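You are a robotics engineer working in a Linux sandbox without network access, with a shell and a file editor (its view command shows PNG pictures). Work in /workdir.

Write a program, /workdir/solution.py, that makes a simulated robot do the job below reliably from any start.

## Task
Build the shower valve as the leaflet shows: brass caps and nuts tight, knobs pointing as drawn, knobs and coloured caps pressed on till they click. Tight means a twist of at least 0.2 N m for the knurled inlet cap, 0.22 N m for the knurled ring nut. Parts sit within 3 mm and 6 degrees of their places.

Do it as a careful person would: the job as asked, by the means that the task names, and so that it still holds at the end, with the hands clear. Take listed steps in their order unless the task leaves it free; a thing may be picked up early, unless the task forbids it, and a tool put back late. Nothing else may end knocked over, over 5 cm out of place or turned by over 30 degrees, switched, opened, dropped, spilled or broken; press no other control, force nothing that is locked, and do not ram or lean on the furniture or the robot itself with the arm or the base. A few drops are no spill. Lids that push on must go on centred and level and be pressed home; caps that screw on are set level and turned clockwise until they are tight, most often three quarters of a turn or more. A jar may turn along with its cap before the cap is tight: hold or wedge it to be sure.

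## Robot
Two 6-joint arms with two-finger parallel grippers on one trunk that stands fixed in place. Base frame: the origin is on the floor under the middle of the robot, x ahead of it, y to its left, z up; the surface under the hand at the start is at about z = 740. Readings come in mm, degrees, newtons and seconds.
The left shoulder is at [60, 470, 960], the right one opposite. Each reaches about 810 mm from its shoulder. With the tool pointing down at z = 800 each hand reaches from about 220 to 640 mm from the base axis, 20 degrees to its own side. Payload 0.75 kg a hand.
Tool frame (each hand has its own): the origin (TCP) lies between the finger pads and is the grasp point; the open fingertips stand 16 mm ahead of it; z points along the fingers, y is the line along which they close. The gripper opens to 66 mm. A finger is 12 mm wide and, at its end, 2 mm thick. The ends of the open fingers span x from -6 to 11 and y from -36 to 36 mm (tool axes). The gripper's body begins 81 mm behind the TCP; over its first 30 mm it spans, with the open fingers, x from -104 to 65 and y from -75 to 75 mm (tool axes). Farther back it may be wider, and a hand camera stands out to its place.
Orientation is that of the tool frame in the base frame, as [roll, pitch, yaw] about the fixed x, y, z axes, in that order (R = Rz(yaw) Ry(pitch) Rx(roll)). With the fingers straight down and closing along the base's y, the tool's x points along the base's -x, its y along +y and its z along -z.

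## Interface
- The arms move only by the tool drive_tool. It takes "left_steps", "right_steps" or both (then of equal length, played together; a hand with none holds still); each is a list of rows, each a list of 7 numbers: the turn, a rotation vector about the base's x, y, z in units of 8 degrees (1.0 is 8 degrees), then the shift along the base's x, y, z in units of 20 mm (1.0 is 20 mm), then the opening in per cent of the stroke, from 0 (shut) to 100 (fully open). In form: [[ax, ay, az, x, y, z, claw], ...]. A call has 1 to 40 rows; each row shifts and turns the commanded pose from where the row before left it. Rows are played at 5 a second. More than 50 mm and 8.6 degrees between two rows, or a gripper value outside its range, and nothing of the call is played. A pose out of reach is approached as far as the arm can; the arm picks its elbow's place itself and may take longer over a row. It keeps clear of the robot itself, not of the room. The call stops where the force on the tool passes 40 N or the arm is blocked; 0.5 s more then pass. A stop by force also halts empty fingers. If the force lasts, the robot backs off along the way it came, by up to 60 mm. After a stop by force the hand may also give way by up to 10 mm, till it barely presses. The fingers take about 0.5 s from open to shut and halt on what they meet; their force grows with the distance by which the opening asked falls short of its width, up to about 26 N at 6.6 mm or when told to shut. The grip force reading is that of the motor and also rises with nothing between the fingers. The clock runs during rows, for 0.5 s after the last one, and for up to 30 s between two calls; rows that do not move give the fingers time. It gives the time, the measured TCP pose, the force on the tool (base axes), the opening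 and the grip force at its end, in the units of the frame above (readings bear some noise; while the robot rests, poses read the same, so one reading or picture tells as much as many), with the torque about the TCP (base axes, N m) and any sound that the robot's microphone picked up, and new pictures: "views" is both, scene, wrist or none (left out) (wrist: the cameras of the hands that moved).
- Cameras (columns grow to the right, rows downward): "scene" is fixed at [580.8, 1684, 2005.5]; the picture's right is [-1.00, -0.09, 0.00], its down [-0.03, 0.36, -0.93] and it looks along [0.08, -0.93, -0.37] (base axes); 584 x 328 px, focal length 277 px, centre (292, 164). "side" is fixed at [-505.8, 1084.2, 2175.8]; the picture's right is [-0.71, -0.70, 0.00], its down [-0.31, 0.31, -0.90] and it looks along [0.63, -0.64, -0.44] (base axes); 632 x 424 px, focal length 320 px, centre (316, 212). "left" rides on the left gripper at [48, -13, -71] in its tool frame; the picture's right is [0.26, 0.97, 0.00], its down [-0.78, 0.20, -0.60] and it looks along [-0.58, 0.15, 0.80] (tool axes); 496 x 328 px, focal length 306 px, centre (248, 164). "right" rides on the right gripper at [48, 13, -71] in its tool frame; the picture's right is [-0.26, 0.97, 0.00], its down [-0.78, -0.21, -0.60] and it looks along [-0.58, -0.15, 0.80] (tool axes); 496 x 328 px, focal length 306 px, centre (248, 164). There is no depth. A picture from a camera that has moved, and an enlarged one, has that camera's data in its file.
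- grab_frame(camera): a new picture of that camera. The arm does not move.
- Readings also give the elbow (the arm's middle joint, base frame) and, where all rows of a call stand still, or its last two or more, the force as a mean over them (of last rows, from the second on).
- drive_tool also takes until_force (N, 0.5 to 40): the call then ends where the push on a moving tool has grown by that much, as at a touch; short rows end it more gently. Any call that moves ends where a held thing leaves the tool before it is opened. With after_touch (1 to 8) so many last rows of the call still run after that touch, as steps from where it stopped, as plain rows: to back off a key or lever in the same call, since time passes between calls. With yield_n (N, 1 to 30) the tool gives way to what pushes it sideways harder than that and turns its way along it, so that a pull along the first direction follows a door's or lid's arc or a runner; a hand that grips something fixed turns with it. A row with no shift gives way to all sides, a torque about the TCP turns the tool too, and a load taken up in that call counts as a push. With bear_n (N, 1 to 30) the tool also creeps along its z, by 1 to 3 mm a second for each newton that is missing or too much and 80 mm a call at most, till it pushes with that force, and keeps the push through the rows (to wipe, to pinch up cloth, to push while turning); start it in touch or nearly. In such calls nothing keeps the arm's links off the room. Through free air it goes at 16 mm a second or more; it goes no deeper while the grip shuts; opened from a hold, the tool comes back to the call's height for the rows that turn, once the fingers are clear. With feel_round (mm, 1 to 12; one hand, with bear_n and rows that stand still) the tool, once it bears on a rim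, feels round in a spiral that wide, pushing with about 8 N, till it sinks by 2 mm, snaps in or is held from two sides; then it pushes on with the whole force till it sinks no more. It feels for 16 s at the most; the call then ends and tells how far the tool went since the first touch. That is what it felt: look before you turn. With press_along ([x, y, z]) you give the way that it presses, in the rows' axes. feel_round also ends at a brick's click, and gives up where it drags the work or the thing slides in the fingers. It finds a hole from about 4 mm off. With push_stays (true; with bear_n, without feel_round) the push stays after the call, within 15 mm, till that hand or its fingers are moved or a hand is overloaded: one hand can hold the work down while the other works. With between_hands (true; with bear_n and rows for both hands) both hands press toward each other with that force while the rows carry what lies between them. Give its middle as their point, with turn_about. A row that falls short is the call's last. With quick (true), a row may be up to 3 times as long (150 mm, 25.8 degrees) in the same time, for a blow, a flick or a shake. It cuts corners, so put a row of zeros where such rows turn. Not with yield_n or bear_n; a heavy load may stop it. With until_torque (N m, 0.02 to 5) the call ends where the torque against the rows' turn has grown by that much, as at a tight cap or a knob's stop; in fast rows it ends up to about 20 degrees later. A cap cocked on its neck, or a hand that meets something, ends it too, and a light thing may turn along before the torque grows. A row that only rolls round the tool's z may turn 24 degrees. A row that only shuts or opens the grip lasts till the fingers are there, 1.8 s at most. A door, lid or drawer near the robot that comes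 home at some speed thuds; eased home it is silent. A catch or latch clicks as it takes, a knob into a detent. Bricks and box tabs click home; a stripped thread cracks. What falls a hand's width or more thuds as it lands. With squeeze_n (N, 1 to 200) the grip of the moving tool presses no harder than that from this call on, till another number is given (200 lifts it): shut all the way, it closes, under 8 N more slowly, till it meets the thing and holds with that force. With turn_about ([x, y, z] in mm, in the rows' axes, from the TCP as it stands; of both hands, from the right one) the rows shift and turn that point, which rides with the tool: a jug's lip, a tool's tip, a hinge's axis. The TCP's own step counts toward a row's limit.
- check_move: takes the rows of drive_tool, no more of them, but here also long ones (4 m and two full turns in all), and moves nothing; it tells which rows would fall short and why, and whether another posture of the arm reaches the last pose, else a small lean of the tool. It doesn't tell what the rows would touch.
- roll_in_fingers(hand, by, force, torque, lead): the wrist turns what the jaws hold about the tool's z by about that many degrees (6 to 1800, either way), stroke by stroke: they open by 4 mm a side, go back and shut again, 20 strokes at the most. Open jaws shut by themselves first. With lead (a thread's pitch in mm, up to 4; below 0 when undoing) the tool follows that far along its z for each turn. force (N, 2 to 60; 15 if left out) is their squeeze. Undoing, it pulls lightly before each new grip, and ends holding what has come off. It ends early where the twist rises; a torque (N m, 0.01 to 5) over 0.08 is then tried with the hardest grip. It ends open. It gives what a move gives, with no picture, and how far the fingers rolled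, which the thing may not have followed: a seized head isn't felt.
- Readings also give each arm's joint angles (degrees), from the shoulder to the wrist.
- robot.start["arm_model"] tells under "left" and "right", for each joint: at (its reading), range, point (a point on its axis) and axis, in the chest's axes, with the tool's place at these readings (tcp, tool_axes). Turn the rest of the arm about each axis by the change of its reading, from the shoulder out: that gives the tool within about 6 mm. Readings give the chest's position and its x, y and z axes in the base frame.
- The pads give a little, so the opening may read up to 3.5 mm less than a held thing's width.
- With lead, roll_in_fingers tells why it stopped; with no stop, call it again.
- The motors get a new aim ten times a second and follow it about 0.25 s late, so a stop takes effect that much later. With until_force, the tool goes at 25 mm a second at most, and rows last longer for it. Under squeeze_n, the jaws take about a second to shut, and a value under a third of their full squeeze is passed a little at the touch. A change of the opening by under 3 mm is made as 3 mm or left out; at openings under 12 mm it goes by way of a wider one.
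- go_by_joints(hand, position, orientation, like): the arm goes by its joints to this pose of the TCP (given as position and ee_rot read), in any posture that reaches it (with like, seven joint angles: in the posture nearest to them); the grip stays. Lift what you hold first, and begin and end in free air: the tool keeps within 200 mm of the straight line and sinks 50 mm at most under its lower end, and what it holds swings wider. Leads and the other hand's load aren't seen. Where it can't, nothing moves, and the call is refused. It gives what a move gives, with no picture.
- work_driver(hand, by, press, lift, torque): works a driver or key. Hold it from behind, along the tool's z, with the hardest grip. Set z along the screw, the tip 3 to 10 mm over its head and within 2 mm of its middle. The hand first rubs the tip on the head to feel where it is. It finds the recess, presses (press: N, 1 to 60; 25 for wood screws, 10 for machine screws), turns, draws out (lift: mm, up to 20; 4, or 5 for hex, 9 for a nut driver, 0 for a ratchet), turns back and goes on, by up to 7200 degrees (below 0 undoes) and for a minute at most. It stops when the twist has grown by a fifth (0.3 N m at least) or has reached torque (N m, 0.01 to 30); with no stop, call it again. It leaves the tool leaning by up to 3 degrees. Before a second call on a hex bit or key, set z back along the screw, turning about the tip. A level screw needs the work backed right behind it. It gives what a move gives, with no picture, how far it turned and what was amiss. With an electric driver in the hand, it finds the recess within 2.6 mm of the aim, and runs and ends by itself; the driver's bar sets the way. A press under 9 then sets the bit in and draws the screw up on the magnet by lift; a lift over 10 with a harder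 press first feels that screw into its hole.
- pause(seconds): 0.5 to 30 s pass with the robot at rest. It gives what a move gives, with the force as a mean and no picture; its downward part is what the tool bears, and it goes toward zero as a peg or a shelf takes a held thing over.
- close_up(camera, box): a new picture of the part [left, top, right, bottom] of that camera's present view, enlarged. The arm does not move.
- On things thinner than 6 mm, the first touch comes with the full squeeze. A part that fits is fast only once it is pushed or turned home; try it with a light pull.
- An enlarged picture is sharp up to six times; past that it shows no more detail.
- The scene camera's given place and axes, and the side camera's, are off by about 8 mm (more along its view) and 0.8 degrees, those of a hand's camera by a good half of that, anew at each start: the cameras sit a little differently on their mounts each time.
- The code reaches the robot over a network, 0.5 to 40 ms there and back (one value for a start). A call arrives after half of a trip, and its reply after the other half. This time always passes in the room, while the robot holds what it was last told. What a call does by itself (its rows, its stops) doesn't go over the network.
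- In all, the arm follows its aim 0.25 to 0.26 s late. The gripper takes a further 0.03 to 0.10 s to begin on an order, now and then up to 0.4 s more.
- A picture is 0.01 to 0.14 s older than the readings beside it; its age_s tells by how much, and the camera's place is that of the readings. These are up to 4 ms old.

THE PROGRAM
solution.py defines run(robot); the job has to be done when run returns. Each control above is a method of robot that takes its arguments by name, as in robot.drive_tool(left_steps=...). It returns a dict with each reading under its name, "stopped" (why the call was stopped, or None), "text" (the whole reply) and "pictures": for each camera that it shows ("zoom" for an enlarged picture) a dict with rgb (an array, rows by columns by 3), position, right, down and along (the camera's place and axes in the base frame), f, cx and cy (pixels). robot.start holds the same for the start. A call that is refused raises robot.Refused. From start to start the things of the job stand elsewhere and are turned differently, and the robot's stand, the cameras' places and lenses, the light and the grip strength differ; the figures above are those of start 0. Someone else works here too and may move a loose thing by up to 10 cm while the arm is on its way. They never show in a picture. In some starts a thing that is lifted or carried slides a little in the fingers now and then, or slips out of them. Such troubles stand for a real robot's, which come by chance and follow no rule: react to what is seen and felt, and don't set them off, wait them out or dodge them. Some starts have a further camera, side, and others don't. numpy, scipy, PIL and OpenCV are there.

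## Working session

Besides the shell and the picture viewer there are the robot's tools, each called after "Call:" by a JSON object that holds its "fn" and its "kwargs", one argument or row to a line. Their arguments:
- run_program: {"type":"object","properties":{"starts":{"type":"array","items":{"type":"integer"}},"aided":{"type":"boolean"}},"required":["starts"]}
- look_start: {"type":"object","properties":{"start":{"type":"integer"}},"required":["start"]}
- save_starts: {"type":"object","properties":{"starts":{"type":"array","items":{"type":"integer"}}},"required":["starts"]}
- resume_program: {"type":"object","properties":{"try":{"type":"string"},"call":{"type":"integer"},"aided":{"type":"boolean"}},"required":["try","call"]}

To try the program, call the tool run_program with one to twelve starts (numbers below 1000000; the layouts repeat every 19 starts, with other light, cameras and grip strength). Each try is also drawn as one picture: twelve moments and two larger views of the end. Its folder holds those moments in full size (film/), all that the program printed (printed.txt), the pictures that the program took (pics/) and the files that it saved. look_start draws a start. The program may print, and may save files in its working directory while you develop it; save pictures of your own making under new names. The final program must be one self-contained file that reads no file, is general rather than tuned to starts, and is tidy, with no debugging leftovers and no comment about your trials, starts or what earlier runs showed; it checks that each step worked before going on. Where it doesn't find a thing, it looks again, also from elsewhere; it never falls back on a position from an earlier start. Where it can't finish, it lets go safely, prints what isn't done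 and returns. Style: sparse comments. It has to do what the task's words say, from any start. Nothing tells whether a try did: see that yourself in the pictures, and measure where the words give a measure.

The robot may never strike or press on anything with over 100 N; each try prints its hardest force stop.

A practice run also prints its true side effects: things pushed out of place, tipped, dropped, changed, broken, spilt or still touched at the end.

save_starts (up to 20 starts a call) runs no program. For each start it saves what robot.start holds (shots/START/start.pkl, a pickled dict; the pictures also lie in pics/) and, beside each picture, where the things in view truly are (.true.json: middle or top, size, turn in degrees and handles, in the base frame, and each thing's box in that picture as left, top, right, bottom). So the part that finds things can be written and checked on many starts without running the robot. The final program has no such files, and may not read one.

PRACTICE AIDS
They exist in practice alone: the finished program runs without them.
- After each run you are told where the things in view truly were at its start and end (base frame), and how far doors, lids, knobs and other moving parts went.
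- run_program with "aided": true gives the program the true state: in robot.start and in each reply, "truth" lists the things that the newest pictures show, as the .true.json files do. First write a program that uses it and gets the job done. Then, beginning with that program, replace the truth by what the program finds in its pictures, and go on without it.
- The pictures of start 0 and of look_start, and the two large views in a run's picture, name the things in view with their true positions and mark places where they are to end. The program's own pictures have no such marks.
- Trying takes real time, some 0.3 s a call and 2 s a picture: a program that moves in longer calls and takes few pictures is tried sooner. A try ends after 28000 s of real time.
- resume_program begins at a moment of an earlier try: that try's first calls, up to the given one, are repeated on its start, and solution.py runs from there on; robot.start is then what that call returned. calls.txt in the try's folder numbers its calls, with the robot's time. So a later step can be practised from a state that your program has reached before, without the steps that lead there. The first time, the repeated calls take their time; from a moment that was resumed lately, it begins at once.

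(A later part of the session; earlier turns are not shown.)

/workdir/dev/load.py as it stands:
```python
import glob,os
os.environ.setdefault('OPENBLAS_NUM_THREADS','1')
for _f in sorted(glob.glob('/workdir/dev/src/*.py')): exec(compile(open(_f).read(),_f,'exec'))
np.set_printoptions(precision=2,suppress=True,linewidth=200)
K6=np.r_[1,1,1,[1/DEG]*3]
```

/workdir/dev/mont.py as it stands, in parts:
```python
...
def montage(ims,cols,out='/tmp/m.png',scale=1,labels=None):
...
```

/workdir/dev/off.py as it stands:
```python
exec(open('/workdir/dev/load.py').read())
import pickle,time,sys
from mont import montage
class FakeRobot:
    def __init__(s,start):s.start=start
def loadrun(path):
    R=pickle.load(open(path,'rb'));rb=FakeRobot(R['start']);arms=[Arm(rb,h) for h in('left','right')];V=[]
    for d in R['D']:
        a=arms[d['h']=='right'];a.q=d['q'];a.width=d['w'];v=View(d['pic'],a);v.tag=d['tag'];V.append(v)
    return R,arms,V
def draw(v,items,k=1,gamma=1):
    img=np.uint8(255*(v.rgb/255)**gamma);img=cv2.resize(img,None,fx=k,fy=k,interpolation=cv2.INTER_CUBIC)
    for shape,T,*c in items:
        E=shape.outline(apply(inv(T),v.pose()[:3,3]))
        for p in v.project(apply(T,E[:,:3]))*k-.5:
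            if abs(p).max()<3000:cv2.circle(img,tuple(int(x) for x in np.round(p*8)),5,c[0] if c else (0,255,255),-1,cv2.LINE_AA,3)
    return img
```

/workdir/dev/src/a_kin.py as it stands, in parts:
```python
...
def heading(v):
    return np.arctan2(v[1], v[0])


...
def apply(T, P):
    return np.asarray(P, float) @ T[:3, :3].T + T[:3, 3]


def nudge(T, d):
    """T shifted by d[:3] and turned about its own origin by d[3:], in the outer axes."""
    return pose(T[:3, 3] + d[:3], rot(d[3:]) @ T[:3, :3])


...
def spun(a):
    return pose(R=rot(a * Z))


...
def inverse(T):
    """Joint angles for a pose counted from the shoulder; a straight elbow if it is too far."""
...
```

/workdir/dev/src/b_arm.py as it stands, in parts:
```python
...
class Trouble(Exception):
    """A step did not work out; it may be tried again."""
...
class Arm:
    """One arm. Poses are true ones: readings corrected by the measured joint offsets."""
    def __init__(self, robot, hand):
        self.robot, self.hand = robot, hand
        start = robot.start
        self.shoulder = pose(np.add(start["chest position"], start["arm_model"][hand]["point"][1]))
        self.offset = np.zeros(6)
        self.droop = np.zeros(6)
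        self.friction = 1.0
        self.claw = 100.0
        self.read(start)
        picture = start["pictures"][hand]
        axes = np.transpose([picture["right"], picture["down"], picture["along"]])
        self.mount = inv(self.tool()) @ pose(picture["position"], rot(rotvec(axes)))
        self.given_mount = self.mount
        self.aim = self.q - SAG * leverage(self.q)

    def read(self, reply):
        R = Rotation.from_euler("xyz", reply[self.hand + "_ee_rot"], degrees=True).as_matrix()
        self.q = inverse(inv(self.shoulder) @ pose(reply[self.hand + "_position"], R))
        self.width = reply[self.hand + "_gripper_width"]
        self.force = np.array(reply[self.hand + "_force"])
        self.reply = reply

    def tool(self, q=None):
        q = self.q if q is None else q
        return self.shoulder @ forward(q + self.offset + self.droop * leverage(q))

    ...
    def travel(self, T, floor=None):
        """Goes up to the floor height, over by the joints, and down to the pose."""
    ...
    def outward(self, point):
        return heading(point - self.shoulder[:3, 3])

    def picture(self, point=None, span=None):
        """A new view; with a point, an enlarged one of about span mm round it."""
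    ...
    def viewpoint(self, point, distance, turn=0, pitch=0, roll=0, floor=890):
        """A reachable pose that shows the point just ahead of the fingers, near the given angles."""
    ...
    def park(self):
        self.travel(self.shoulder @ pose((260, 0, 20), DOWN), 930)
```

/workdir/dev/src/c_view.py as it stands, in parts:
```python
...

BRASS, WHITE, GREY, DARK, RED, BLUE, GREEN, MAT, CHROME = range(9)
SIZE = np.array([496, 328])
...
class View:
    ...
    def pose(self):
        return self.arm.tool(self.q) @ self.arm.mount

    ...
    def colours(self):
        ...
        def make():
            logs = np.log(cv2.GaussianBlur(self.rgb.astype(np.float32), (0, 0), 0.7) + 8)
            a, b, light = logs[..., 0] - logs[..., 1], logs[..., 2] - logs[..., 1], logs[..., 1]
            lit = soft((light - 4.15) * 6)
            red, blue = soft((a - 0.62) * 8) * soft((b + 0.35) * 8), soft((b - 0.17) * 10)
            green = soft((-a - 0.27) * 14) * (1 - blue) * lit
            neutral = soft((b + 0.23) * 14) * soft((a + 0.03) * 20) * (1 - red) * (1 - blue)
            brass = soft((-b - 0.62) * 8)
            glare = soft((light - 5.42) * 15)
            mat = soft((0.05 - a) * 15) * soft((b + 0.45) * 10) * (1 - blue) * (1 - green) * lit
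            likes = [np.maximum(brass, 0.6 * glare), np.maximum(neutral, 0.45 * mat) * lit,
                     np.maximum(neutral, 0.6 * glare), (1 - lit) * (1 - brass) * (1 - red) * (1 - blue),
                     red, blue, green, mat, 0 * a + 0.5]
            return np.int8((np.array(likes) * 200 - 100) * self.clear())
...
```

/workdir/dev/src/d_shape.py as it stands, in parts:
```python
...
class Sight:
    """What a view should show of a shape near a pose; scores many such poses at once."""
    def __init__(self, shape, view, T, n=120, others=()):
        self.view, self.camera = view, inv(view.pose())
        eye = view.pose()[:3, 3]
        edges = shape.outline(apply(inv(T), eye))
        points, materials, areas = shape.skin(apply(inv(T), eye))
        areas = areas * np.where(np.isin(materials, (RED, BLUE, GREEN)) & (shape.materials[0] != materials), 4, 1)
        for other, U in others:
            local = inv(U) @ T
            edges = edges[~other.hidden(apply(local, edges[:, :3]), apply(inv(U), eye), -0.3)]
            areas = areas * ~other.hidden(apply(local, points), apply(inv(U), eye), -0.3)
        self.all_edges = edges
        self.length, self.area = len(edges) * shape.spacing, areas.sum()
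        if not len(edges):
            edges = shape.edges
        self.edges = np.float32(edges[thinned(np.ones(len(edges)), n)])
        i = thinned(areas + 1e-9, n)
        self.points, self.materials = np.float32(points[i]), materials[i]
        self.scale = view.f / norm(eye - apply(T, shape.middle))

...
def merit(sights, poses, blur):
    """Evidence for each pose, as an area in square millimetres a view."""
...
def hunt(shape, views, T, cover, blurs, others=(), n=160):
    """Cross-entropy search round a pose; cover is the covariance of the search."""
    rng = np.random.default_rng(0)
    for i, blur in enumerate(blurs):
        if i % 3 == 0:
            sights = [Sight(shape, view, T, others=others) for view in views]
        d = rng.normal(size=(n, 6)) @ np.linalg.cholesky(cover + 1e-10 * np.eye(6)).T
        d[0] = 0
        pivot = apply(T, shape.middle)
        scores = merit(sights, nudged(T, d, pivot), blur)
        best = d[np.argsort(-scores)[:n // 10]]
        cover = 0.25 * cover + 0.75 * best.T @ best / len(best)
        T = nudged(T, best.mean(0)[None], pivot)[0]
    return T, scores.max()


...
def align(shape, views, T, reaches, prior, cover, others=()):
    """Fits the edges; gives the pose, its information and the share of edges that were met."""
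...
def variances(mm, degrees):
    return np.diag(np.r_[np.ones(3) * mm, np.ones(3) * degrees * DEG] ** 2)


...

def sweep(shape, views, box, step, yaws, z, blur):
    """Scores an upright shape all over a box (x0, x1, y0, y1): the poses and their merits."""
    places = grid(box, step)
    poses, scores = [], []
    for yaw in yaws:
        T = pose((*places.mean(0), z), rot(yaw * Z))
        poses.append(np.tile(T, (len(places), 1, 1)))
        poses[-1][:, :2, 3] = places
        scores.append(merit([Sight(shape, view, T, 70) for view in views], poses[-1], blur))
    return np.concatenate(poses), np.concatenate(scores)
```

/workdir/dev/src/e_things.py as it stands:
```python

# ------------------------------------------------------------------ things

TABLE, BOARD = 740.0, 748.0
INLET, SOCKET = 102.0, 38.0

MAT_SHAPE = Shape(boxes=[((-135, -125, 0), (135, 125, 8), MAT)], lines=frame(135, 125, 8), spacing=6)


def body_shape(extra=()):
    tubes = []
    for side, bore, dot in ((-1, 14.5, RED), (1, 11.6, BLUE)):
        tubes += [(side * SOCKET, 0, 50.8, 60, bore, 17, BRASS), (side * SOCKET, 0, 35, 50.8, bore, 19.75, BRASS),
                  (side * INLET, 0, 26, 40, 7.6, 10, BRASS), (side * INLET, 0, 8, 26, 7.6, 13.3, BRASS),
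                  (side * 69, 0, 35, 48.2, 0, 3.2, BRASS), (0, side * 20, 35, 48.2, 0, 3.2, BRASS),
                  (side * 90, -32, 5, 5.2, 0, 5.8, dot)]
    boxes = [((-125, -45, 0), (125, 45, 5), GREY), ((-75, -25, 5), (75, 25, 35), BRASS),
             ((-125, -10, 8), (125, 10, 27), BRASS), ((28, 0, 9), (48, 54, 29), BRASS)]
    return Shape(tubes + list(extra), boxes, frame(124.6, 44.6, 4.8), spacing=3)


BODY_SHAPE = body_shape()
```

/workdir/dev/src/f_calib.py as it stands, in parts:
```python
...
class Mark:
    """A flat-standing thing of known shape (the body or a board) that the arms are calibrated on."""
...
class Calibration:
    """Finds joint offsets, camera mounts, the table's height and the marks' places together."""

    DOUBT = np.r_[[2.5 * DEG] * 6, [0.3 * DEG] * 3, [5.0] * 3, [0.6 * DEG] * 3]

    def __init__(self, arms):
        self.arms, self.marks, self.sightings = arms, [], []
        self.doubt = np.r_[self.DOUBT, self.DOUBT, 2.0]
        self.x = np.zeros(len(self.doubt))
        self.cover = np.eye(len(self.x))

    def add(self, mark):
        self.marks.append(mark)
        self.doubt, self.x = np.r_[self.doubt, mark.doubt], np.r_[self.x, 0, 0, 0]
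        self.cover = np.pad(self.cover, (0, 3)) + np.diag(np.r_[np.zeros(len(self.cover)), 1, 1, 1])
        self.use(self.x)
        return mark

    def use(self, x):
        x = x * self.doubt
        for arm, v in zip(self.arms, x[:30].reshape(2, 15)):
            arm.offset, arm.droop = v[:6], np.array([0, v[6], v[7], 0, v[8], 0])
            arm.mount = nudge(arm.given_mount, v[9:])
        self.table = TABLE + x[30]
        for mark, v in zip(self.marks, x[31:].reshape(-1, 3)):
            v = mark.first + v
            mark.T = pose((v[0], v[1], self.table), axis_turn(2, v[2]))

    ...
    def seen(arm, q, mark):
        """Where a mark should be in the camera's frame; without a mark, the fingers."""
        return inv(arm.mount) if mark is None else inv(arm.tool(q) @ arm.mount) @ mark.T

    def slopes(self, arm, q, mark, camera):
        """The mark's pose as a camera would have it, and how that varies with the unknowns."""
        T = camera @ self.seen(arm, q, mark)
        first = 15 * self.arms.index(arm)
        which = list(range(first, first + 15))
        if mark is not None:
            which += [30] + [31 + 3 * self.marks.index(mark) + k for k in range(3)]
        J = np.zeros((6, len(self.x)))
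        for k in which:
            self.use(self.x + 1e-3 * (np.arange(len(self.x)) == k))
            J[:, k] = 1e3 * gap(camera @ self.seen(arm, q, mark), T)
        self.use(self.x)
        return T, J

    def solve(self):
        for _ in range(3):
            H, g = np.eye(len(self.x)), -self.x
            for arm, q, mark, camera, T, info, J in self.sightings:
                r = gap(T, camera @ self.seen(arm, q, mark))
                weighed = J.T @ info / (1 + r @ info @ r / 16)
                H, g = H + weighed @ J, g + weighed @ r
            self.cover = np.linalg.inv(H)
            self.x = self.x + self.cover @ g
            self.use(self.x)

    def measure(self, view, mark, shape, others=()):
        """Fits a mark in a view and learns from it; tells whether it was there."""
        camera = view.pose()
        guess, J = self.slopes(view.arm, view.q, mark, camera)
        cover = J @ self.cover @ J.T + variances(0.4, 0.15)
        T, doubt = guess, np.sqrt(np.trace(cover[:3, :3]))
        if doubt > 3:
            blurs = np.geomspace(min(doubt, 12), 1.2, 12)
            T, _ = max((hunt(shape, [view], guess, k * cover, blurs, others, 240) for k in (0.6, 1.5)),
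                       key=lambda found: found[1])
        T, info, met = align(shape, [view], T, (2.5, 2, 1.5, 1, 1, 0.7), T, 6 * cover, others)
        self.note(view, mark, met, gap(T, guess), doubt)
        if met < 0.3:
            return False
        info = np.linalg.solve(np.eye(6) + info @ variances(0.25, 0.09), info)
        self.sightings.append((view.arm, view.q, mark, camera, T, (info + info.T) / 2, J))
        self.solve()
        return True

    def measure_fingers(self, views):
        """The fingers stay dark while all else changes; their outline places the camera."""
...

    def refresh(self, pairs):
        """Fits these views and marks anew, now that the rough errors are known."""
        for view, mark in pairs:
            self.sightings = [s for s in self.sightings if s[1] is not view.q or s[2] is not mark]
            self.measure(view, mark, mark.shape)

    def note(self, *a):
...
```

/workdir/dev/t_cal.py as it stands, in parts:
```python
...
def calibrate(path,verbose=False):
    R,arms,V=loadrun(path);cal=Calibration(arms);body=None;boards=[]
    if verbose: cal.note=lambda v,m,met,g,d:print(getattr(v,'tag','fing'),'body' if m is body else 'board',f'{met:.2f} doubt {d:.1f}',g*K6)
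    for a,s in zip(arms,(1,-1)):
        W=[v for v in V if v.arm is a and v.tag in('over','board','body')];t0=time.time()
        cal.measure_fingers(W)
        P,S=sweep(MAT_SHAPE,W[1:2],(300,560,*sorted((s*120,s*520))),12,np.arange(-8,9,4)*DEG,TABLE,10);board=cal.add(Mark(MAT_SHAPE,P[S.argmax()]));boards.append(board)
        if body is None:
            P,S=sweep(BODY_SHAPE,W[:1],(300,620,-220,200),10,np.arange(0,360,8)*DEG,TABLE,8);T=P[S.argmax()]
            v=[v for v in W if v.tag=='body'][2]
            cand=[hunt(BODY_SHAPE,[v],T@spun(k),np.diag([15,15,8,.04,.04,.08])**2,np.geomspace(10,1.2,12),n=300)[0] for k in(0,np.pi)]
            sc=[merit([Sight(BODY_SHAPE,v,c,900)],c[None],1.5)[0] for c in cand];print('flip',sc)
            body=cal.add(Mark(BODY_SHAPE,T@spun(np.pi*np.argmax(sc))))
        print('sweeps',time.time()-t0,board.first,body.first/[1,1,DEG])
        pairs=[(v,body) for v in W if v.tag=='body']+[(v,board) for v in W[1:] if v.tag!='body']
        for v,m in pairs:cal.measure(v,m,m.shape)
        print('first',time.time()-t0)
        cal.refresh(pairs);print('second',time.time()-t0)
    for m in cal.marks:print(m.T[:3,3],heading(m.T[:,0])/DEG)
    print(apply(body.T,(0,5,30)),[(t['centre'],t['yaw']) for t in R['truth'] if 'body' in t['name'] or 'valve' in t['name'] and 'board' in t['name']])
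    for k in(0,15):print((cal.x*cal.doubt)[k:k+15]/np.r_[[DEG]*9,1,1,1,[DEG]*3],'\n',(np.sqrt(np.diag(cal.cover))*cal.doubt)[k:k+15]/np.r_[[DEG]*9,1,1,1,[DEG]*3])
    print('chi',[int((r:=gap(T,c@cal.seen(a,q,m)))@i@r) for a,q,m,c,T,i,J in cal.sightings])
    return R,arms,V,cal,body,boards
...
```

View /tmp/m.png

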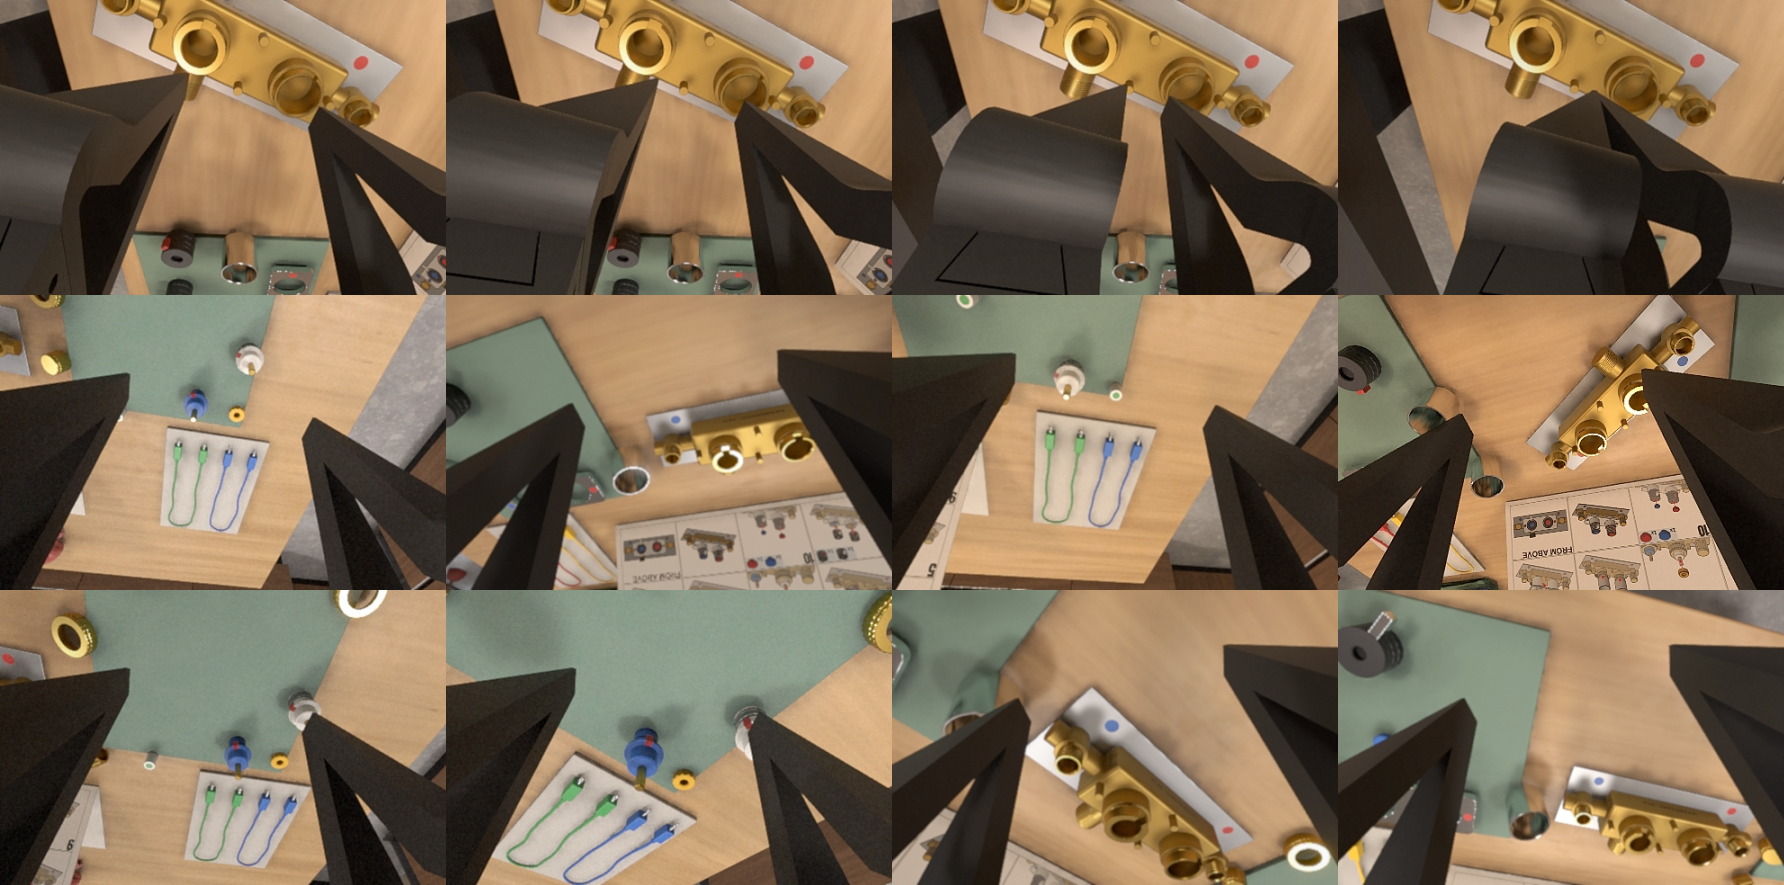

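```bash
cd /workdir/dev; python3 - <<'E'
s=open('src/f_calib.py').read()
s=s.replace('''                weighed = J.T''','''                J = np.pad(J, ((0, 0), (0, len(g) - J.shape[1])))
                weighed = J.T''').replace("for _ in range(3):\n            H, g","for _ in range(5):\n            H, g")
open('src/f_calib.py','w').write(s)
E
export OPENBLAS_NUM_THREADS=1; python3 t_cal.py ../runs/011_start0/log.pkl | awk 'NR<22 || NR>70'
```

```text
fing body 0.92 doubt 8.8 [ 2.82  1.46  1.15 -0.19 -0.37 -0.22]
flip [np.float64(15915.708596401031), np.float64(12911.489326751907)]
sweeps 1.2257411479949951 [468.   348.    -0.07] [530.  50. -88.]
body body 0.49 doubt 77.0 [  8.24 -26.71  -1.95  -0.3    1.41   0.05]
body body 0.33 doubt 2.4 [-0.54  1.45 -0.11  0.69 -0.13  0.04]
body body 0.11 doubt 2.1 [-0.48  0.4  -0.4   0.6   0.26 -0.04]
body body 0.10 doubt 1.8 [-0.23  0.21 -0.07  0.19 -0.02 -0.09]
body body 0.24 doubt 1.8 [-2.35  1.36  0.74  0.38  0.53  0.66]
body body 0.11 doubt 2.0 [ 0.06  0.43 -0.02  0.05 -0.35  0.19]
over board 0.17 doubt 57.4 [23.76 14.67 -4.3   2.99 -1.88 12.04]
board board 0.10 doubt 57.8 [ 40.45 -11.44 -33.73   2.26  -1.42  15.  ]
board board 0.51 doubt 57.8 [29.43  3.23 -6.41  1.12 -0.73  9.83]
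board board 0.54 doubt 2.1 [-2.56  0.08 -0.37  0.09  0.05 -0.08]
board board 0.05 doubt 2.0 [-0.21 -0.06  0.15  0.05 -0.01 -0.02]
board board 0.35 doubt 1.9 [ 1.4  -0.08  0.5  -0.03  0.16 -0.38]
board board 0.04 doubt 1.5 [-0.49 -0.21 -0.15 -0.01  0.03  0.01]
board board 0.20 doubt 2.3 [-0.44  1.07 -1.92  0.04  0.6   0.1 ]
board board 0.42 doubt 1.8 [-0.03  0.06 -0.02 -0.01 -0.   -0.05]
board board 0.02 doubt 1.6 [-1.45 -0.78 -0.06 -0.01  0.01 -0.09]
first 1.9768450260162354
body body 0.49 doubt 0.9 [ 0.14  0.26  0.38 -0.25  0.09  0.02]
board board 0.76 doubt 0.8 [-0.35 -0.2  -0.25  0.    0.08 -0.05]
board board 0.77 doubt 0.8 [-0.56  0.11 -0.12 -0.01  0.04  0.03]
second 1.5494165420532227
[484.79 321.82 736.9 ] -0.3941494885315009
[537.42  14.37 736.9 ] -92.7941023440837
[ 484.65 -289.48  736.9 ] 0.2021988480253937
[542.41  14.13 766.9 ] [([539.0, 18.0, 770.0], -92.0), ([480.0, 325.0, 744.0], -90.0), ([483.0, -285.0, 748.0], -90.0)]
[-0.51  0.33 -0.66 -0.   -1.15  4.29  0.25 -0.09 -0.21  3.1   0.22  0.94 -0.04 -0.06 -0.07] 
 [0.04 0.24 0.2  0.05 0.11 0.16 0.11 0.27 0.27 0.24 0.3  0.31 0.05 0.05 0.14]
[ 0.84 -0.08  0.01 -3.26 -0.88  2.59  0.28  0.15 -0.09 -5.62 -4.31  5.95 -0.33 -0.26  0.11] 
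 [0.04 0.24 0.2  0.05 0.11 0.15 0.11 0.26 0.27 0.23 0.29 0.3  0.06 0.06 0.14]
chi [2, 1, 0, 1, 2, 2, 2, 1, 0, 3, 0, 1, 1, 2, 11, 0, 0, 2, 3, 0, 5, 4, 1, 0, 6, 1, 4, 0, 19, 7, 2, 14, 2, 3]
```

View /tmp/m.png

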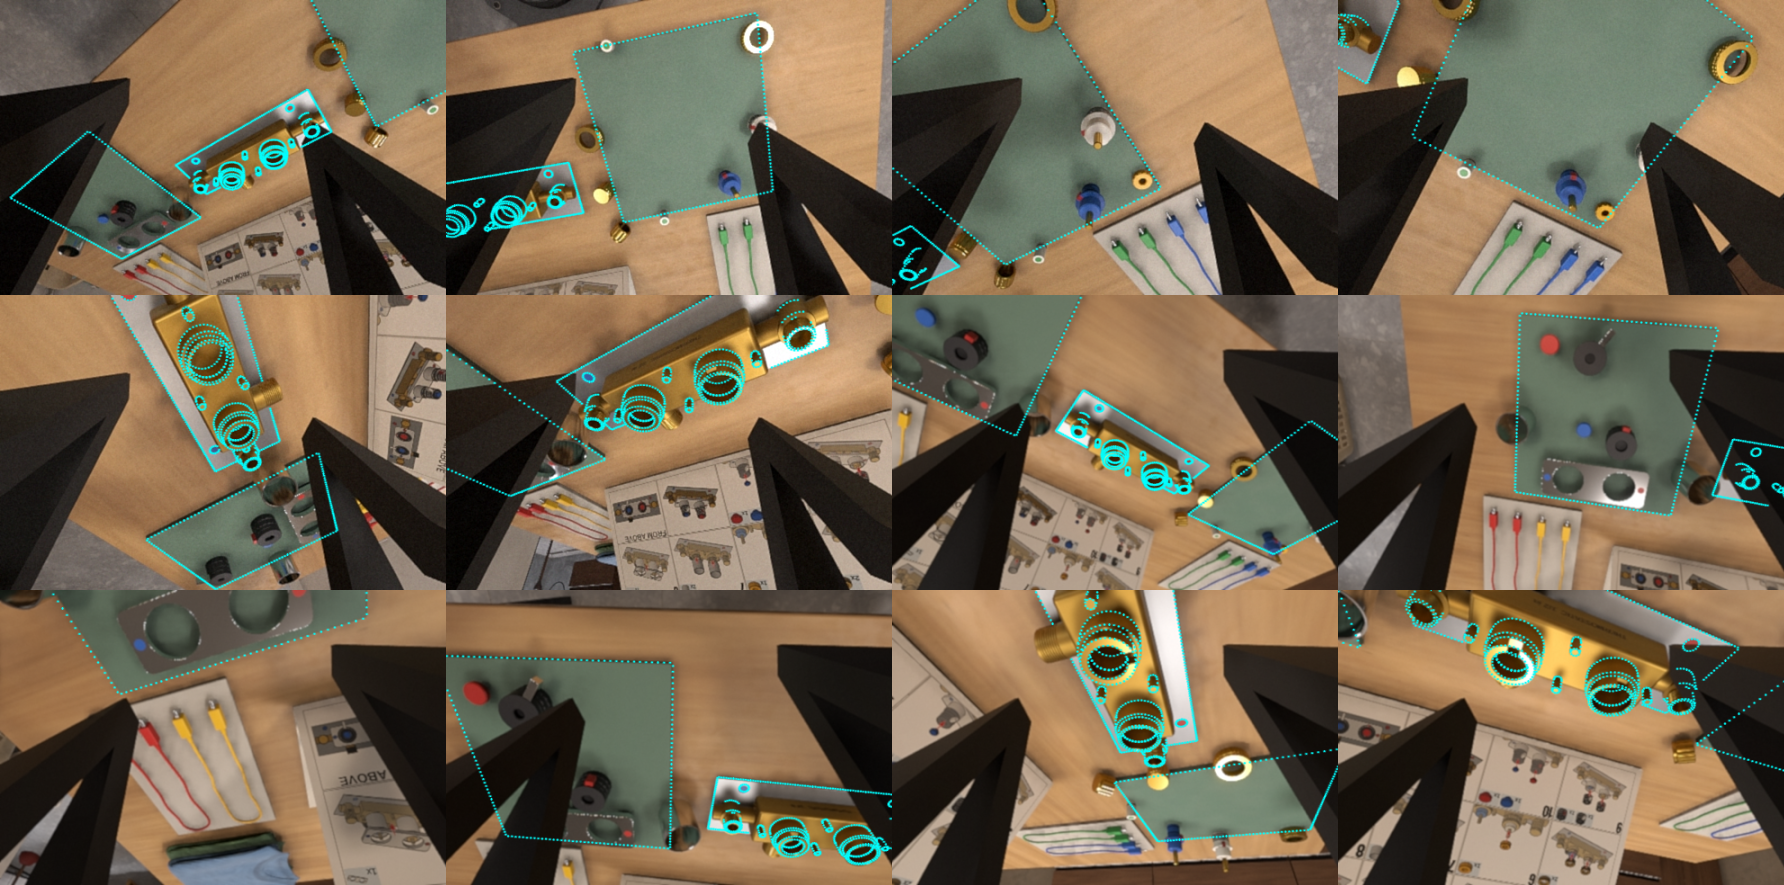

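```bash
cd /workdir/dev; python3 - <<'E'
s=open('src/f_calib.py').read()
s=s.replace("def measure(self, view, mark, shape, others=()):","def measure(self, view, mark, shape, slack=0.4, others=()):")
s=s.replace("J @ self.cover @ J.T + variances(0.4, 0.15)","J @ self.cover @ J.T + variances(slack, slack / 3)")
s=s.replace("np.geomspace(min(doubt, 12), 1.2, 12)","np.geomspace(min(doubt, 10), 1.0, 15)")
s=s.replace("if met < 0.3:","if met < 0.25:")
s=s.replace('''    def refresh(self, pairs):
        """Fits these views and marks anew, now that the rough errors are known."""
        for view, mark in pairs:
            self.sightings = [s for s in self.sightings if s[1] is not view.q or s[2] is not mark]
            self.measure(view, mark, mark.shape)
''','''    def learn(self, pairs):
        """Fits views to marks in rounds, each starting from what the one before has found."""
        for slack in (5, 2.5, 0.5):
            for view, mark in pairs:
                self.sightings = [s for s in self.sightings if s[1] is not view.q or s[2] is not mark]
                self.measure(view, mark, mark.shape, slack)
''')
open('src/f_calib.py','w').write(s)
s=open('src/c_view.py').read()
s=s.replace("MAT, CHROME = range(9)","MAT, WOOD, CHROME = range(10)")
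s=s.replace("red, blue, green, mat, 0 * a + 0.5]","red, blue, green, mat, 1 - mat, 0 * a + 0.5]")
open('src/c_view.py','w').write(s)
s=open('src/e_things.py').read()
s=s.replace("[((-135, -125, 0), (135, 125, 8), MAT)]","[((-135, -125, 0), (135, 125, 8), MAT), ((-170, -160, -1), (170, 160, 0), WOOD)]")
open('src/e_things.py','w').write(s)
s=open('t_cal.py').read()
s=s.replace('''        for v,m in pairs:cal.measure(v,m,m.shape)
        print('first',time.time()-t0)
        cal.refresh(pairs);''','''        cal.learn(pairs);''')
s=s.replace("if verbose: cal.note=lambda v,m,met,g,d:print(getattr(v,'tag','fing'),'body' if m is body else 'board',f'{met:.2f} doubt {d:.1f}',g*K6)","if verbose: cal.note=lambda v,m,met,g,d:print(f'{int(met*100)}/{norm(g[:3]):.0f}',end=' ')")
open('t_cal.py','w').write(s)
E
export OPENBLAS_NUM_THREADS=1; python3 t_cal.py ../runs/011_start14/log.pkl; python3 t_cal.py ../runs/011_start0/log.pkl; ls /tmp/S.pkl
```

```text
93/8 flip [np.float64(16928.557273221904), np.float64(13559.959167010991)]
sweeps 1.3626618385314941 [468.   408.    -0.07] [450. 110. 128.]
44/7 48/1 46/0 47/2 51/1 44/0 10/53 51/59 66/61 0/214 45/106 98/3 70/16 49/8 9/56 2/350 44/0 49/1 46/1 47/0 51/0 44/0 77/2 10/17 75/9 85/18 82/18 65/7 69/17 14/8 64/24 89/8 45/1 49/0 48/1 47/0 51/0 44/0 76/1 83/1 93/0 96/0 98/1 98/0 86/1 70/1 74/1 89/0 second 7.241167783737183
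93/6 sweeps 0.3399672508239746 [ 444. -208.    0.] [450. 110. 128.]
15/119 12/127 10/223 11/126 15/254 9/192 48/145 29/27 20/106 9/24 36/180 19/50 29/64 44/46 3/47 17/22 14/82 9/43 12/45 11/105 11/82 8/74 27/46 30/20 15/9 38/39 2/44 6/59 27/24 41/27 0/56 0/34 14/102 8/72 11/65 10/76 9/62 7/49 5/15 29/26 21/108 18/10 4/43 7/15 27/24 46/12 58/41 6/24 second 8.169765949249268
[419.34 548.68 738.95] 19.482380768619247
[532.22 264.75 738.95] 148.0492404176077
[471.57 -99.51 738.95] 4.43828926449907
[529.57 260.5  768.95] [([439.0, 117.0, 770.0], 129.0), ([430.0, 425.0, 744.0], -90.0), ([430.0, -185.0, 748.0], -90.0)]
[19.9   0.43 -0.42 -1.25  2.23 -2.66 -0.23  0.05  0.01 -4.1   1.58  6.79 -0.29  0.02 -0.31] 
 [0.22 0.24 0.18 0.04 0.12 0.15 0.12 0.25 0.27 0.23 0.29 0.29 0.06 0.06 0.14]
[ 4.09 -8.08  1.92 -1.91 -6.64 -3.37 -0.29  0.02  0.02 -6.21 -0.22 -0.65  0.17  0.1  -0.2 ] 
 [1.66 0.62 0.57 0.38 0.68 0.41 0.29 0.3  0.3  0.36 0.53 0.39 0.25 0.2  0.16]
chi [2, 4, 4, 3, 9, 5, 8, 1, 4, 0, 0, 1, 0, 4, 3, 1, 0, 1, 181, 238, 25, 3]
91/3 flip [np.float64(13453.04308260514), np.float64(16011.17719706761)]
sweeps 1.3085644245147705 [468. 336.   0.] [540.  60. -92.]
48/37 43/3 41/2 41/1 48/0 44/1 32/52 50/8 70/1 47/157 57/16 12/15 24/68 58/26 18/191 7/331 48/0 43/1 41/0 41/0 48/0 44/1 81/0 73/2 61/2 62/48 61/10 46/8 53/6 61/8 20/46 49/73 48/0 43/1 43/0 42/0 48/0 44/1 82/0 74/1 81/1 90/0 84/0 81/1 71/0 65/1 68/0 84/0 second 6.411154270172119
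91/9 sweeps 0.28934764862060547 [ 468. -256.    0.] [540.  60. -92.]
44/31 43/1 44/1 41/2 43/1 34/1 75/38 24/5 50/5 61/15 89/2 26/23 58/10 49/10 75/4 51/16 44/0 43/0 44/1 41/0 43/0 38/1 75/1 51/2 43/1 58/15 7/25 74/32 38/5 43/2 43/15 49/12 44/0 43/0 44/1 41/0 43/0 41/0 75/1 74/1 62/1 73/2 94/2 92/1 81/0 57/1 76/0 77/0 second 6.40118145942688
[485.01 321.57 737.04] -0.3461218251590528
[537.29  14.25 737.04] -92.69500416415146
[ 484.13 -289.7   737.04] 0.274988946152672
[542.28  14.02 767.04] [([539.0, 18.0, 770.0], -92.0), ([480.0, 325.0, 744.0], -90.0), ([483.0, -285.0, 748.0], -90.0)]
[-0.51  0.14 -0.54 -0.04 -1.3   4.24  0.32  0.02 -0.08  2.96 -0.01  0.96 -0.08 -0.02 -0.11] 
 [0.04 0.24 0.19 0.05 0.11 0.16 0.11 0.27 0.27 0.24 0.3  0.31 0.05 0.06 0.15]
[ 0.87 -0.05  0.01 -3.3  -0.78  2.54  0.28  0.03 -0.21 -5.57 -4.5   5.94 -0.35 -0.28  0.09] 
 [0.04 0.24 0.2  0.05 0.11 0.15 0.11 0.26 0.27 0.23 0.28 0.29 0.05 0.06 0.14]
chi [2, 2, 2, 2, 2, 0, 2, 1, 2, 3, 0, 2, 2, 1, 9, 0, 2, 1, 2, 0, 4, 6, 2, 1, 7, 1, 4, 0, 14, 4, 4, 8, 0, 0]
/tmp/S.pkl
```

```bash
cd /workdir/dev; python3 - <<'E'
s=open('src/f_calib.py').read()
s=s.replace("[5.0] * 3, [0.6 * DEG] * 3]","[5.0] * 3, [0.5 * DEG] * 3, [3.0] * 3, [0.15 * DEG] * 3]")
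s=s.replace("np.r_[self.DOUBT, self.DOUBT, 2.0]","np.tile(self.DOUBT, 2)")
s=s.replace("x[:30].reshape(2, 15)","x[:42].reshape(2, 21)").replace("nudge(arm.given_mount, v[9:])\n        self.table = TABLE + x[30]","nudge(arm.given_mount, v[9:15])\n            arm.shoulder = nudge(arm.given_shoulder, v[15:])")
s=s.replace("x[31:]","x[42:]").replace("self.table)","TABLE)").replace("first = 15 *","first = 21 *").replace("first + 15","first + 21").replace("[30] + [31 + 3","[42 + 3")
s=s.replace("camera mounts, the table's height and the marks' places","camera mounts, shoulder places and the marks' places")
s=s.replace("        if met < 0.25:","        r = gap(T, guess)\n        if met < 0.25 or r @ np.linalg.solve(cover, r) > 45:")
open('src/f_calib.py','w').write(s)
s=open('src/b_arm.py').read()
s=s.replace("self.given_mount = self.mount","self.given_mount, self.given_shoulder = self.mount, self.shoulder")
s=s.replace("self.q = inverse(inv(self.shoulder) @ pose(","self.q = inverse(inv(self.given_shoulder) @ pose(")
s=s.replace("        self.offset = np.zeros(6)\n","        self.given_shoulder = self.shoulder\n        self.offset = np.zeros(6)\n").replace("self.given_mount, self.given_shoulder = self.mount, self.shoulder","self.given_mount = self.mount")
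open('src/b_arm.py','w').write(s)
s=open('src/d_shape.py').read()
s=s.replace('''    rng = np.random.default_rng(0)
    for i, blur in enumerate(blurs):''','''    rng = np.random.default_rng(0)
    leash, gone = np.linalg.inv(cover + 1e-10 * np.eye(6)), np.zeros(6)
    for i, blur in enumerate(blurs):''')
s=s.replace('''        best = d[np.argsort(-scores)[:n // 10]]
''','''        astray = np.maximum((((gone + d) @ leash) * (gone + d)).sum(1) - 16, 0)
        best = d[np.argsort(astray * 0.01 * sights[0].area - scores)[:n // 10]]
        gone = gone + best.mean(0)
''')
open('src/d_shape.py','w').write(s)
E
cat > t_cal.py <<'E'
exec(open('/workdir/dev/off.py').read())
def calibrate(path,verbose=False):
    R,arms,V=loadrun(path);cal=Calibration(arms);body=None;boards=[]
    if verbose: cal.note=lambda v,m,met,g,d:print(f'{int(met*100)}/{norm(g[:3]):.0f}',end=' ')
    for a,s in zip(arms,(1,-1)):
        W=[v for v in V if v.arm is a and v.tag in('over','board','body')];t0=time.time()
        cal.measure_fingers(W)
        if body is None:
            P,S=sweep(BODY_SHAPE,W[:1],(300,620,-220,200),10,np.arange(0,360,8)*DEG,TABLE,8);T=P[S.argmax()]
            v=[v for v in W if v.tag=='body'][2]
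            cand=[hunt(BODY_SHAPE,[v],T@spun(k),np.diag([15,15,8,.04,.04,.08])**2,np.geomspace(10,1.2,12),n=300)[0] for k in(0,np.pi)]
            sc=[merit([Sight(BODY_SHAPE,v,c,900)],c[None],1.5)[0] for c in cand]
            body=cal.add(Mark(BODY_SHAPE,T@spun(np.pi*np.argmax(sc))))
        cal.learn([(v,body) for v in W if v.tag=='body'])
        P,S=sweep(MAT_SHAPE,W[1:2],(300,560,*sorted((s*120,s*520))),6,np.arange(-9,10,1.5)*DEG,TABLE,6);board=cal.add(Mark(MAT_SHAPE,P[S.argmax()],(8,8,2*DEG)));boards.append(board)
        cal.learn([(v,board) for v in W[1:] if v.tag!='body'])
        if verbose:print(time.time()-t0,board.first/[1,1,DEG])
    if verbose:
        for m in cal.marks:print(m.T[:3,3],heading(m.T[:,0])/DEG)
        print(apply(body.T,(0,5,30)),[(t['centre'],t['yaw']) for t in R['truth'] if 'body' in t['name'] or 'valve' in t['name'] and 'board' in t['name']])
        u=np.r_[[DEG]*9,1,1,1,[DEG]*3,1,1,1,[DEG]*3]
        for k in(0,21):print((cal.x*cal.doubt)[k:k+21]/u)
        print((np.sqrt(np.diag(cal.cover))*cal.doubt)[k:k+21]/u)
        print('chi',[int((r:=gap(T,c@cal.seen(a,q,m)))@i@r) for a,q,m,c,T,i,J in cal.sightings])
    return R,arms,V,cal,body,boards
if __name__=='__main__':
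    R,arms,V,cal,body,boards=calibrate(sys.argv[1],True)
    montage([draw(V[i],[(m.shape,m.T) for m in cal.marks]) for i in(0,1,3,6,11,13,17,18,22,25,29,31)],4,scale=.9)
E
export OPENBLAS_NUM_THREADS=1; python3 t_cal.py ../runs/011_start14/log.pkl; python3 t_cal.py ../runs/011_start0/log.pkl
```

```text
93/8 44/16 49/1 45/1 47/2 51/0 44/0 44/0 49/0 46/1 47/0 51/0 44/0 44/0 49/0 48/1 47/0 51/0 44/0 41/16 52/13 60/23 95/20 91/22 42/7 71/11 67/10 32/8 88/21 77/0 65/6 94/5 96/6 94/7 97/0 72/6 76/7 51/12 88/9 76/0 81/0 93/0 96/0 98/1 98/0 87/0 72/1 75/0 89/0 6.659775495529175 [426.  444.    4.5]
93/6 35/31 47/6 49/2 44/0 45/0 47/1 45/1 47/0 49/0 44/0 44/0 47/1 48/1 47/0 49/0 44/0 47/0 47/1 88/4 28/8 61/5 97/10 70/14 68/9 73/5 94/12 95/5 98/8 81/1 50/5 79/2 97/2 95/1 94/0 58/5 93/8 95/10 98/5 88/0 88/1 78/1 97/1 95/0 94/0 84/1 92/1 96/0 98/0 6.531965970993042 [ 432. -178.    3.]
[438.43 125.22 740.  ] 129.38700726568842
[422.49 430.54 740.  ] 0.819461341985147
[ 430.   -179.42  740.  ] 0.7777754314041164
[434.57 122.05 770.  ] [([439.0, 117.0, 770.0], 129.0), ([430.0, 425.0, 744.0], -90.0), ([430.0, -185.0, 748.0], -90.0)]
[ 1.15 -0.06 -0.37 -1.22  2.27 -2.76 -0.06  0.15  0.08 -4.04  1.5   6.72 -0.3   0.02 -0.31 -1.79  1.23  0.99  0.01  0.3   0.  ]
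[ 0.41  0.21 -0.07  0.95 -0.13 -4.43  0.01 -0.01 -0.   -6.35 -0.49 -0.59  0.06  0.2  -0.24  2.63  0.72  1.94 -0.25 -0.24  0.  ]
[0.26 0.38 0.21 0.05 0.12 0.14 0.14 0.25 0.26 0.22 0.29 0.3  0.06 0.06 0.12 2.63 2.03 1.36 0.09 0.09 0.15]
chi [1, 1, 1, 3, 8, 2, 6, 0, 1, 0, 0, 2, 0, 2, 7, 1, 0, 1, 3, 1, 0, 0, 0, 2, 0, 6, 5, 2, 1, 0, 0, 4, 0, 2]
91/3 48/27 41/2 43/3 31/2 46/0 44/1 48/1 43/1 43/0 40/0 47/0 44/1 48/0 43/1 43/0 42/0 48/0 44/1 82/8 59/4 70/1 53/12 74/11 46/10 48/9 64/18 66/22 81/14 80/0 60/4 68/1 54/7 72/7 49/4 72/1 61/6 67/2 77/4 81/0 73/1 81/1 90/0 85/0 80/0 72/0 64/1 67/0 84/0 6.626137018203735 [498.  336.    1.5]
91/9 43/31 43/0 44/0 41/2 43/0 40/1 44/0 43/0 44/0 42/0 43/0 40/0 44/0 43/0 44/0 42/0 43/0 41/0 75/2 46/1 45/5 26/9 30/11 77/14 56/16 25/10 42/14 49/14 75/0 53/3 52/1 57/8 91/5 92/1 44/3 45/1 44/11 45/7 75/0 71/1 56/1 77/0 95/1 93/0 81/0 61/1 76/1 77/0 5.854271650314331 [ 486. -286.    0.]
[539.48  15.87 740.  ] -92.62638687790917
[486.1  322.82 740.  ] -0.16202764403870354
[ 486.57 -287.56  740.  ] 0.22096787205612253
[544.47  15.64 770.  ] [([539.0, 18.0, 770.0], -92.0), ([480.0, 325.0, 744.0], -90.0), ([483.0, -285.0, 748.0], -90.0)]
[-0.28  0.14 -0.58 -0.08 -1.23  4.28  0.21  0.09  0.02  3.04  0.26  0.89 -0.03 -0.05 -0.07  0.33 -0.76  2.2   0.15 -0.05 -0.  ]
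[ 0.72 -0.48  0.14 -3.18 -0.84  2.43  0.18  0.14  0.06 -5.42 -4.58  5.99 -0.4  -0.31  0.06  1.26  3.03  1.96 -0.41  0.08  0.01]
[0.29 0.35 0.2  0.05 0.12 0.14 0.14 0.26 0.27 0.23 0.28 0.29 0.05 0.06 0.13 2.75 2.05 1.2  0.07 0.1  0.15]
chi [2, 0, 1, 0, 1, 1, 4, 0, 2, 2, 0, 0, 0, 0, 8, 0, 1, 1, 0, 1, 3, 3, 3, 2, 1, 1, 2, 0, 1, 0, 0, 4, 2, 0]
```

```bash
cd /workdir/dev; df -h /workdir | tail -1; python3 - <<'E'
s=open('src/f_calib.py').read()
s=s.replace("[0.15 * DEG] * 3]","[0.25 * DEG] * 3]").replace("def learn(self, pairs):","def learn(self, views, mark, slacks):").replace("for slack in (5, 2.5, 0.5):\n            for view, mark in pairs:","for slack in slacks:\n            for view in views:")
s=s.replace('''                self.measure(view, mark, mark.shape, slack)
''','''                self.measure(view, mark, mark.shape, slack)
        return sum(s[1] is view.q and s[2] is mark for s in self.sightings for view in views)
''').replace('Fits views to marks in rounds, each starting from what the one before has found.','Fits views to a mark in ever finer rounds; tells how many of them showed it.')
open('src/f_calib.py','w').write(s)
s=open('src/c_view.py').read()
s=s.replace("MAT, WOOD, CHROME = range(10)","MAT, CHROME = range(9)").replace("mat, 1 - mat, 0 * a","mat, 0 * a")
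open('src/c_view.py','w').write(s)
s=open('src/e_things.py').read()
s=s.replace(", ((-170, -160, -1), (170, 160, 0), WOOD)]","]")
open('src/e_things.py','w').write(s)
s=open('src/d_shape.py').read()
s=s.replace("self.length, self.area = len(edges) * shape.spacing, areas.sum()","self.length = len(edges) * shape.spacing\n        self.area = min(areas.sum(), 12 * self.length)")
s=s.replace("def sweep(shape, views, box, step, yaws, z, blur):","def sweep(shape, views, box, step, yaws, z, blur, n=90):").replace("Sight(shape, view, T, 70)","Sight(shape, view, T, n)")
open('src/d_shape.py','w').write(s)
E
cat > src/g_bench.py <<'E'

# --------------------------------------------------------------- the bench

MIDDLE = (260, 640, -240, 240)


class Bench:
    """What is known of the bench: the body, the boards and the loose parts."""

    def __init__(self, robot):
        self.robot = robot
        self.arms = [Arm(robot, "left"), Arm(robot, "right")]
        self.calibration = Calibration(self.arms)
        self.body, self.boards, self.parts = None, [], []
        self.busy = None

    def use(self, arm):
        """Clears the other arm out of the way."""
        other = self.arms[arm is self.arms[0]]
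        if self.busy is not arm and (self.busy is other or abs(other.tool()[1, 3]) < 380):
            other.park()
        self.busy = arm
        return arm

    def look(self, arm, point, distance, turn=0, pitch=0, roll=0, span=None, floor=890):
        point = np.array(point, float)
        self.use(arm).travel(arm.viewpoint(point, distance, arm.side * turn, pitch, roll, floor))
        return arm.picture(point if span else None, span)

    def find_body(self, arm, shape):
        """Searches the middle of the bench for the body, then makes sure which end is which."""
        for x, y, pitch in ((430, 40, -10), (400, -120, -10), (450, 190, -10), (330, 0, -25)):
            view = self.look(arm, (x, arm.side * y, TABLE), 400, 0, pitch)
            poses, scores = sweep(shape, [view], MIDDLE, 10, np.arange(0, 360, 8) * DEG, TABLE, 8)
            rough = poses[scores.argmax()]
            view = self.look(arm, apply(rough, 30 * Z), 270, 0, 5)
            cover, blurs = variances((15, 15, 8), (2.5, 2.5, 5)), np.geomspace(10, 1, 15)
            fits = [hunt(shape, [view], rough @ spun(a), cover, blurs, n=300)[0] for a in (0, np.pi)]
            fits += [T @ spun(np.pi) for T in fits]
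            fits = [align(shape, [view], T, (2, 1.5, 1), T, cover) for T in fits]
            T, _, met = max(fits, key=lambda f: merit([Sight(shape, view, f[0], 1500)], f[0][None], 1.5)[0])
            if met > 0.3:
                return T, view
        raise Trouble("the valve body was not found")

    def calibrate(self, arm):
        """Views of the body and of the arm's own board show how the arm really stands."""
        views = []
        if self.body is None:
            T, view = self.find_body(arm, BODY_SHAPE)
            self.body = self.calibration.add(Mark(BODY_SHAPE, T))
            views.append(view)
        for turn, pitch, roll, distance in ((-40, -15, 10, 230), (-80, 0, 0, 250), (10, -15, -10, 220),
                                            (50, 10, 10, 250), (90, 0, 0, 240)):
            views.append(self.look(arm, apply(self.body.T, 30 * Z), distance, turn, pitch, roll))
        whole = self.look(arm, (420, arm.side * 320, TABLE), 430, 20, -15)
        fingers = self.calibration.measure_fingers(views + [whole])
        if not fingers or self.calibration.learn(views, self.body, (5, 2, 0.5)) < 3:
            raise Trouble(f"the {arm.hand} arm could not be calibrated")
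        box = (300, 580, *sorted((arm.side * 130, arm.side * 520)))
        poses, scores = sweep(MAT_SHAPE, [whole], box, 7, np.arange(-12, 13, 2) * DEG, TABLE, 7, 200)
        board = self.calibration.add(Mark(MAT_SHAPE, poses[scores.argmax()], (8, 8, 2 * DEG)))
        self.boards.append(board)
        survey = self.survey(arm)
        self.calibration.learn([whole] + survey, board, (2, 0.7, 0.5))
        self.calibration.learn(views, self.body, (0.5,))
        return survey

    def survey(self, arm):
        centre = self.boards[self.arms.index(arm)].T[:3, 3]
        return [self.look(arm, centre + (dx, arm.side * dy, 10), 290, turn, pitch) for dx, dy, turn, pitch in (
            (0, 0, 35, -15), (-130, 0, 50, -25), (-130, -140, 30, -10), (0, -150, 0, -20), (130, -140, -25, 0),
            (140, 0, 15, -10), (130, 140, -15, 0), (0, 150, -40, -10), (-130, 140, -30, -20))]
E
sed -i 's/        self.robot, self.hand = robot, hand/        self.robot, self.hand = robot, hand\n        self.side = 1 if hand == "left" else -1/' src/b_arm.py
cat > hooks.py <<'E'
# dev-only logging
import pickle,time
D=[];TR={};TAG=['']
class Spy:
    def __init__(s,robot):
        s._r=robot;s.start=robot.start;s.Refused=robot.Refused;s.calls=0;s.t=0;s.note(robot.start)
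    def note(s,r):
        s.t=r.get('t',s.t)
        for t in r.get('truth') or []:TR[(t['name'],tuple(t['centre']))]=t
    def __getattr__(s,n):
        f=getattr(s._r,n)
        def g(**k):
            r=f(**k);s.calls+=1;s.note(r);s.last=r;return r
        return g
_pic=Arm.picture
def _picture(self,point=None,span=None):
    v=_pic(self,point,span);v.index=len(D)
    D.append(dict(h=self.hand,q=v.q,w=v.width,pic=dict(rgb=v.rgb,f=v.f,cx=v.centre[0],cy=v.centre[1]),tag=TAG[0],T=v.pose(),t=self.robot.t));return v
Arm.picture=_picture
def dump(robot,bench,**k):
    c=bench.calibration
    pickle.dump(dict(start=robot.start,D=D,truth=list(TR.values()),cal=(c.x*c.doubt)[:42],body=bench.body and bench.body.T,boards=[b.T for b in bench.boards],**k),open('log.pkl','wb'))
E
cd ..; cat > solution.py <<'E'
exec(open('/workdir/dev/load.py').read());exec(open('/workdir/dev/hooks.py').read())
def run(robot):
    t0=time.time();robot=Spy(robot);b=Bench(robot);cal=b.calibration;log=open('cal.txt','w')
    cal.note=lambda v,m,met,g,d:print(f'{int(met*100)}/{norm(g[:3]):.0f}',end=' ',file=log)
    try:
        for a in b.arms:
            TAG[0]='survey';b.calibrate(a)
            T=[t for t in TR.values() if t['size'][0]<200 and 'plug' not in t['name'] and 'board' not in t['name'] and t['centre'][0]<660 and max(t['size'][1:])<70 and (t['centre'][1]>b.body.T[1,3])==(a.side>0) and any(k in t['name'] for k in('check','cap','cartridge','nut','ring','sleeve','plate','knob'))]
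            T.sort(key=lambda t:a.outward(np.array(t['centre'])))
            for k,(turn,pitch) in enumerate(((-35,0),(45,5))):
                for t in T[::1-2*k]:
                    TAG[0]=t;b.look(a,t['centre'],175,turn,pitch,span=max(t['size'])*1.3+30,floor=870)
    finally: dump(robot,b)
    print('chi',max(int((r:=gap(T,c@cal.seen(a,q,m)))@i@r) for a,q,m,c,T,i,J in cal.sightings),len(cal.sightings),apply(b.body.T,(0,5,30)),heading(b.body.T[:,0])/DEG,'real',int(time.time()-t0))
E
```

```text
/dev/vda        252G  1.8G   80G   3% /
```

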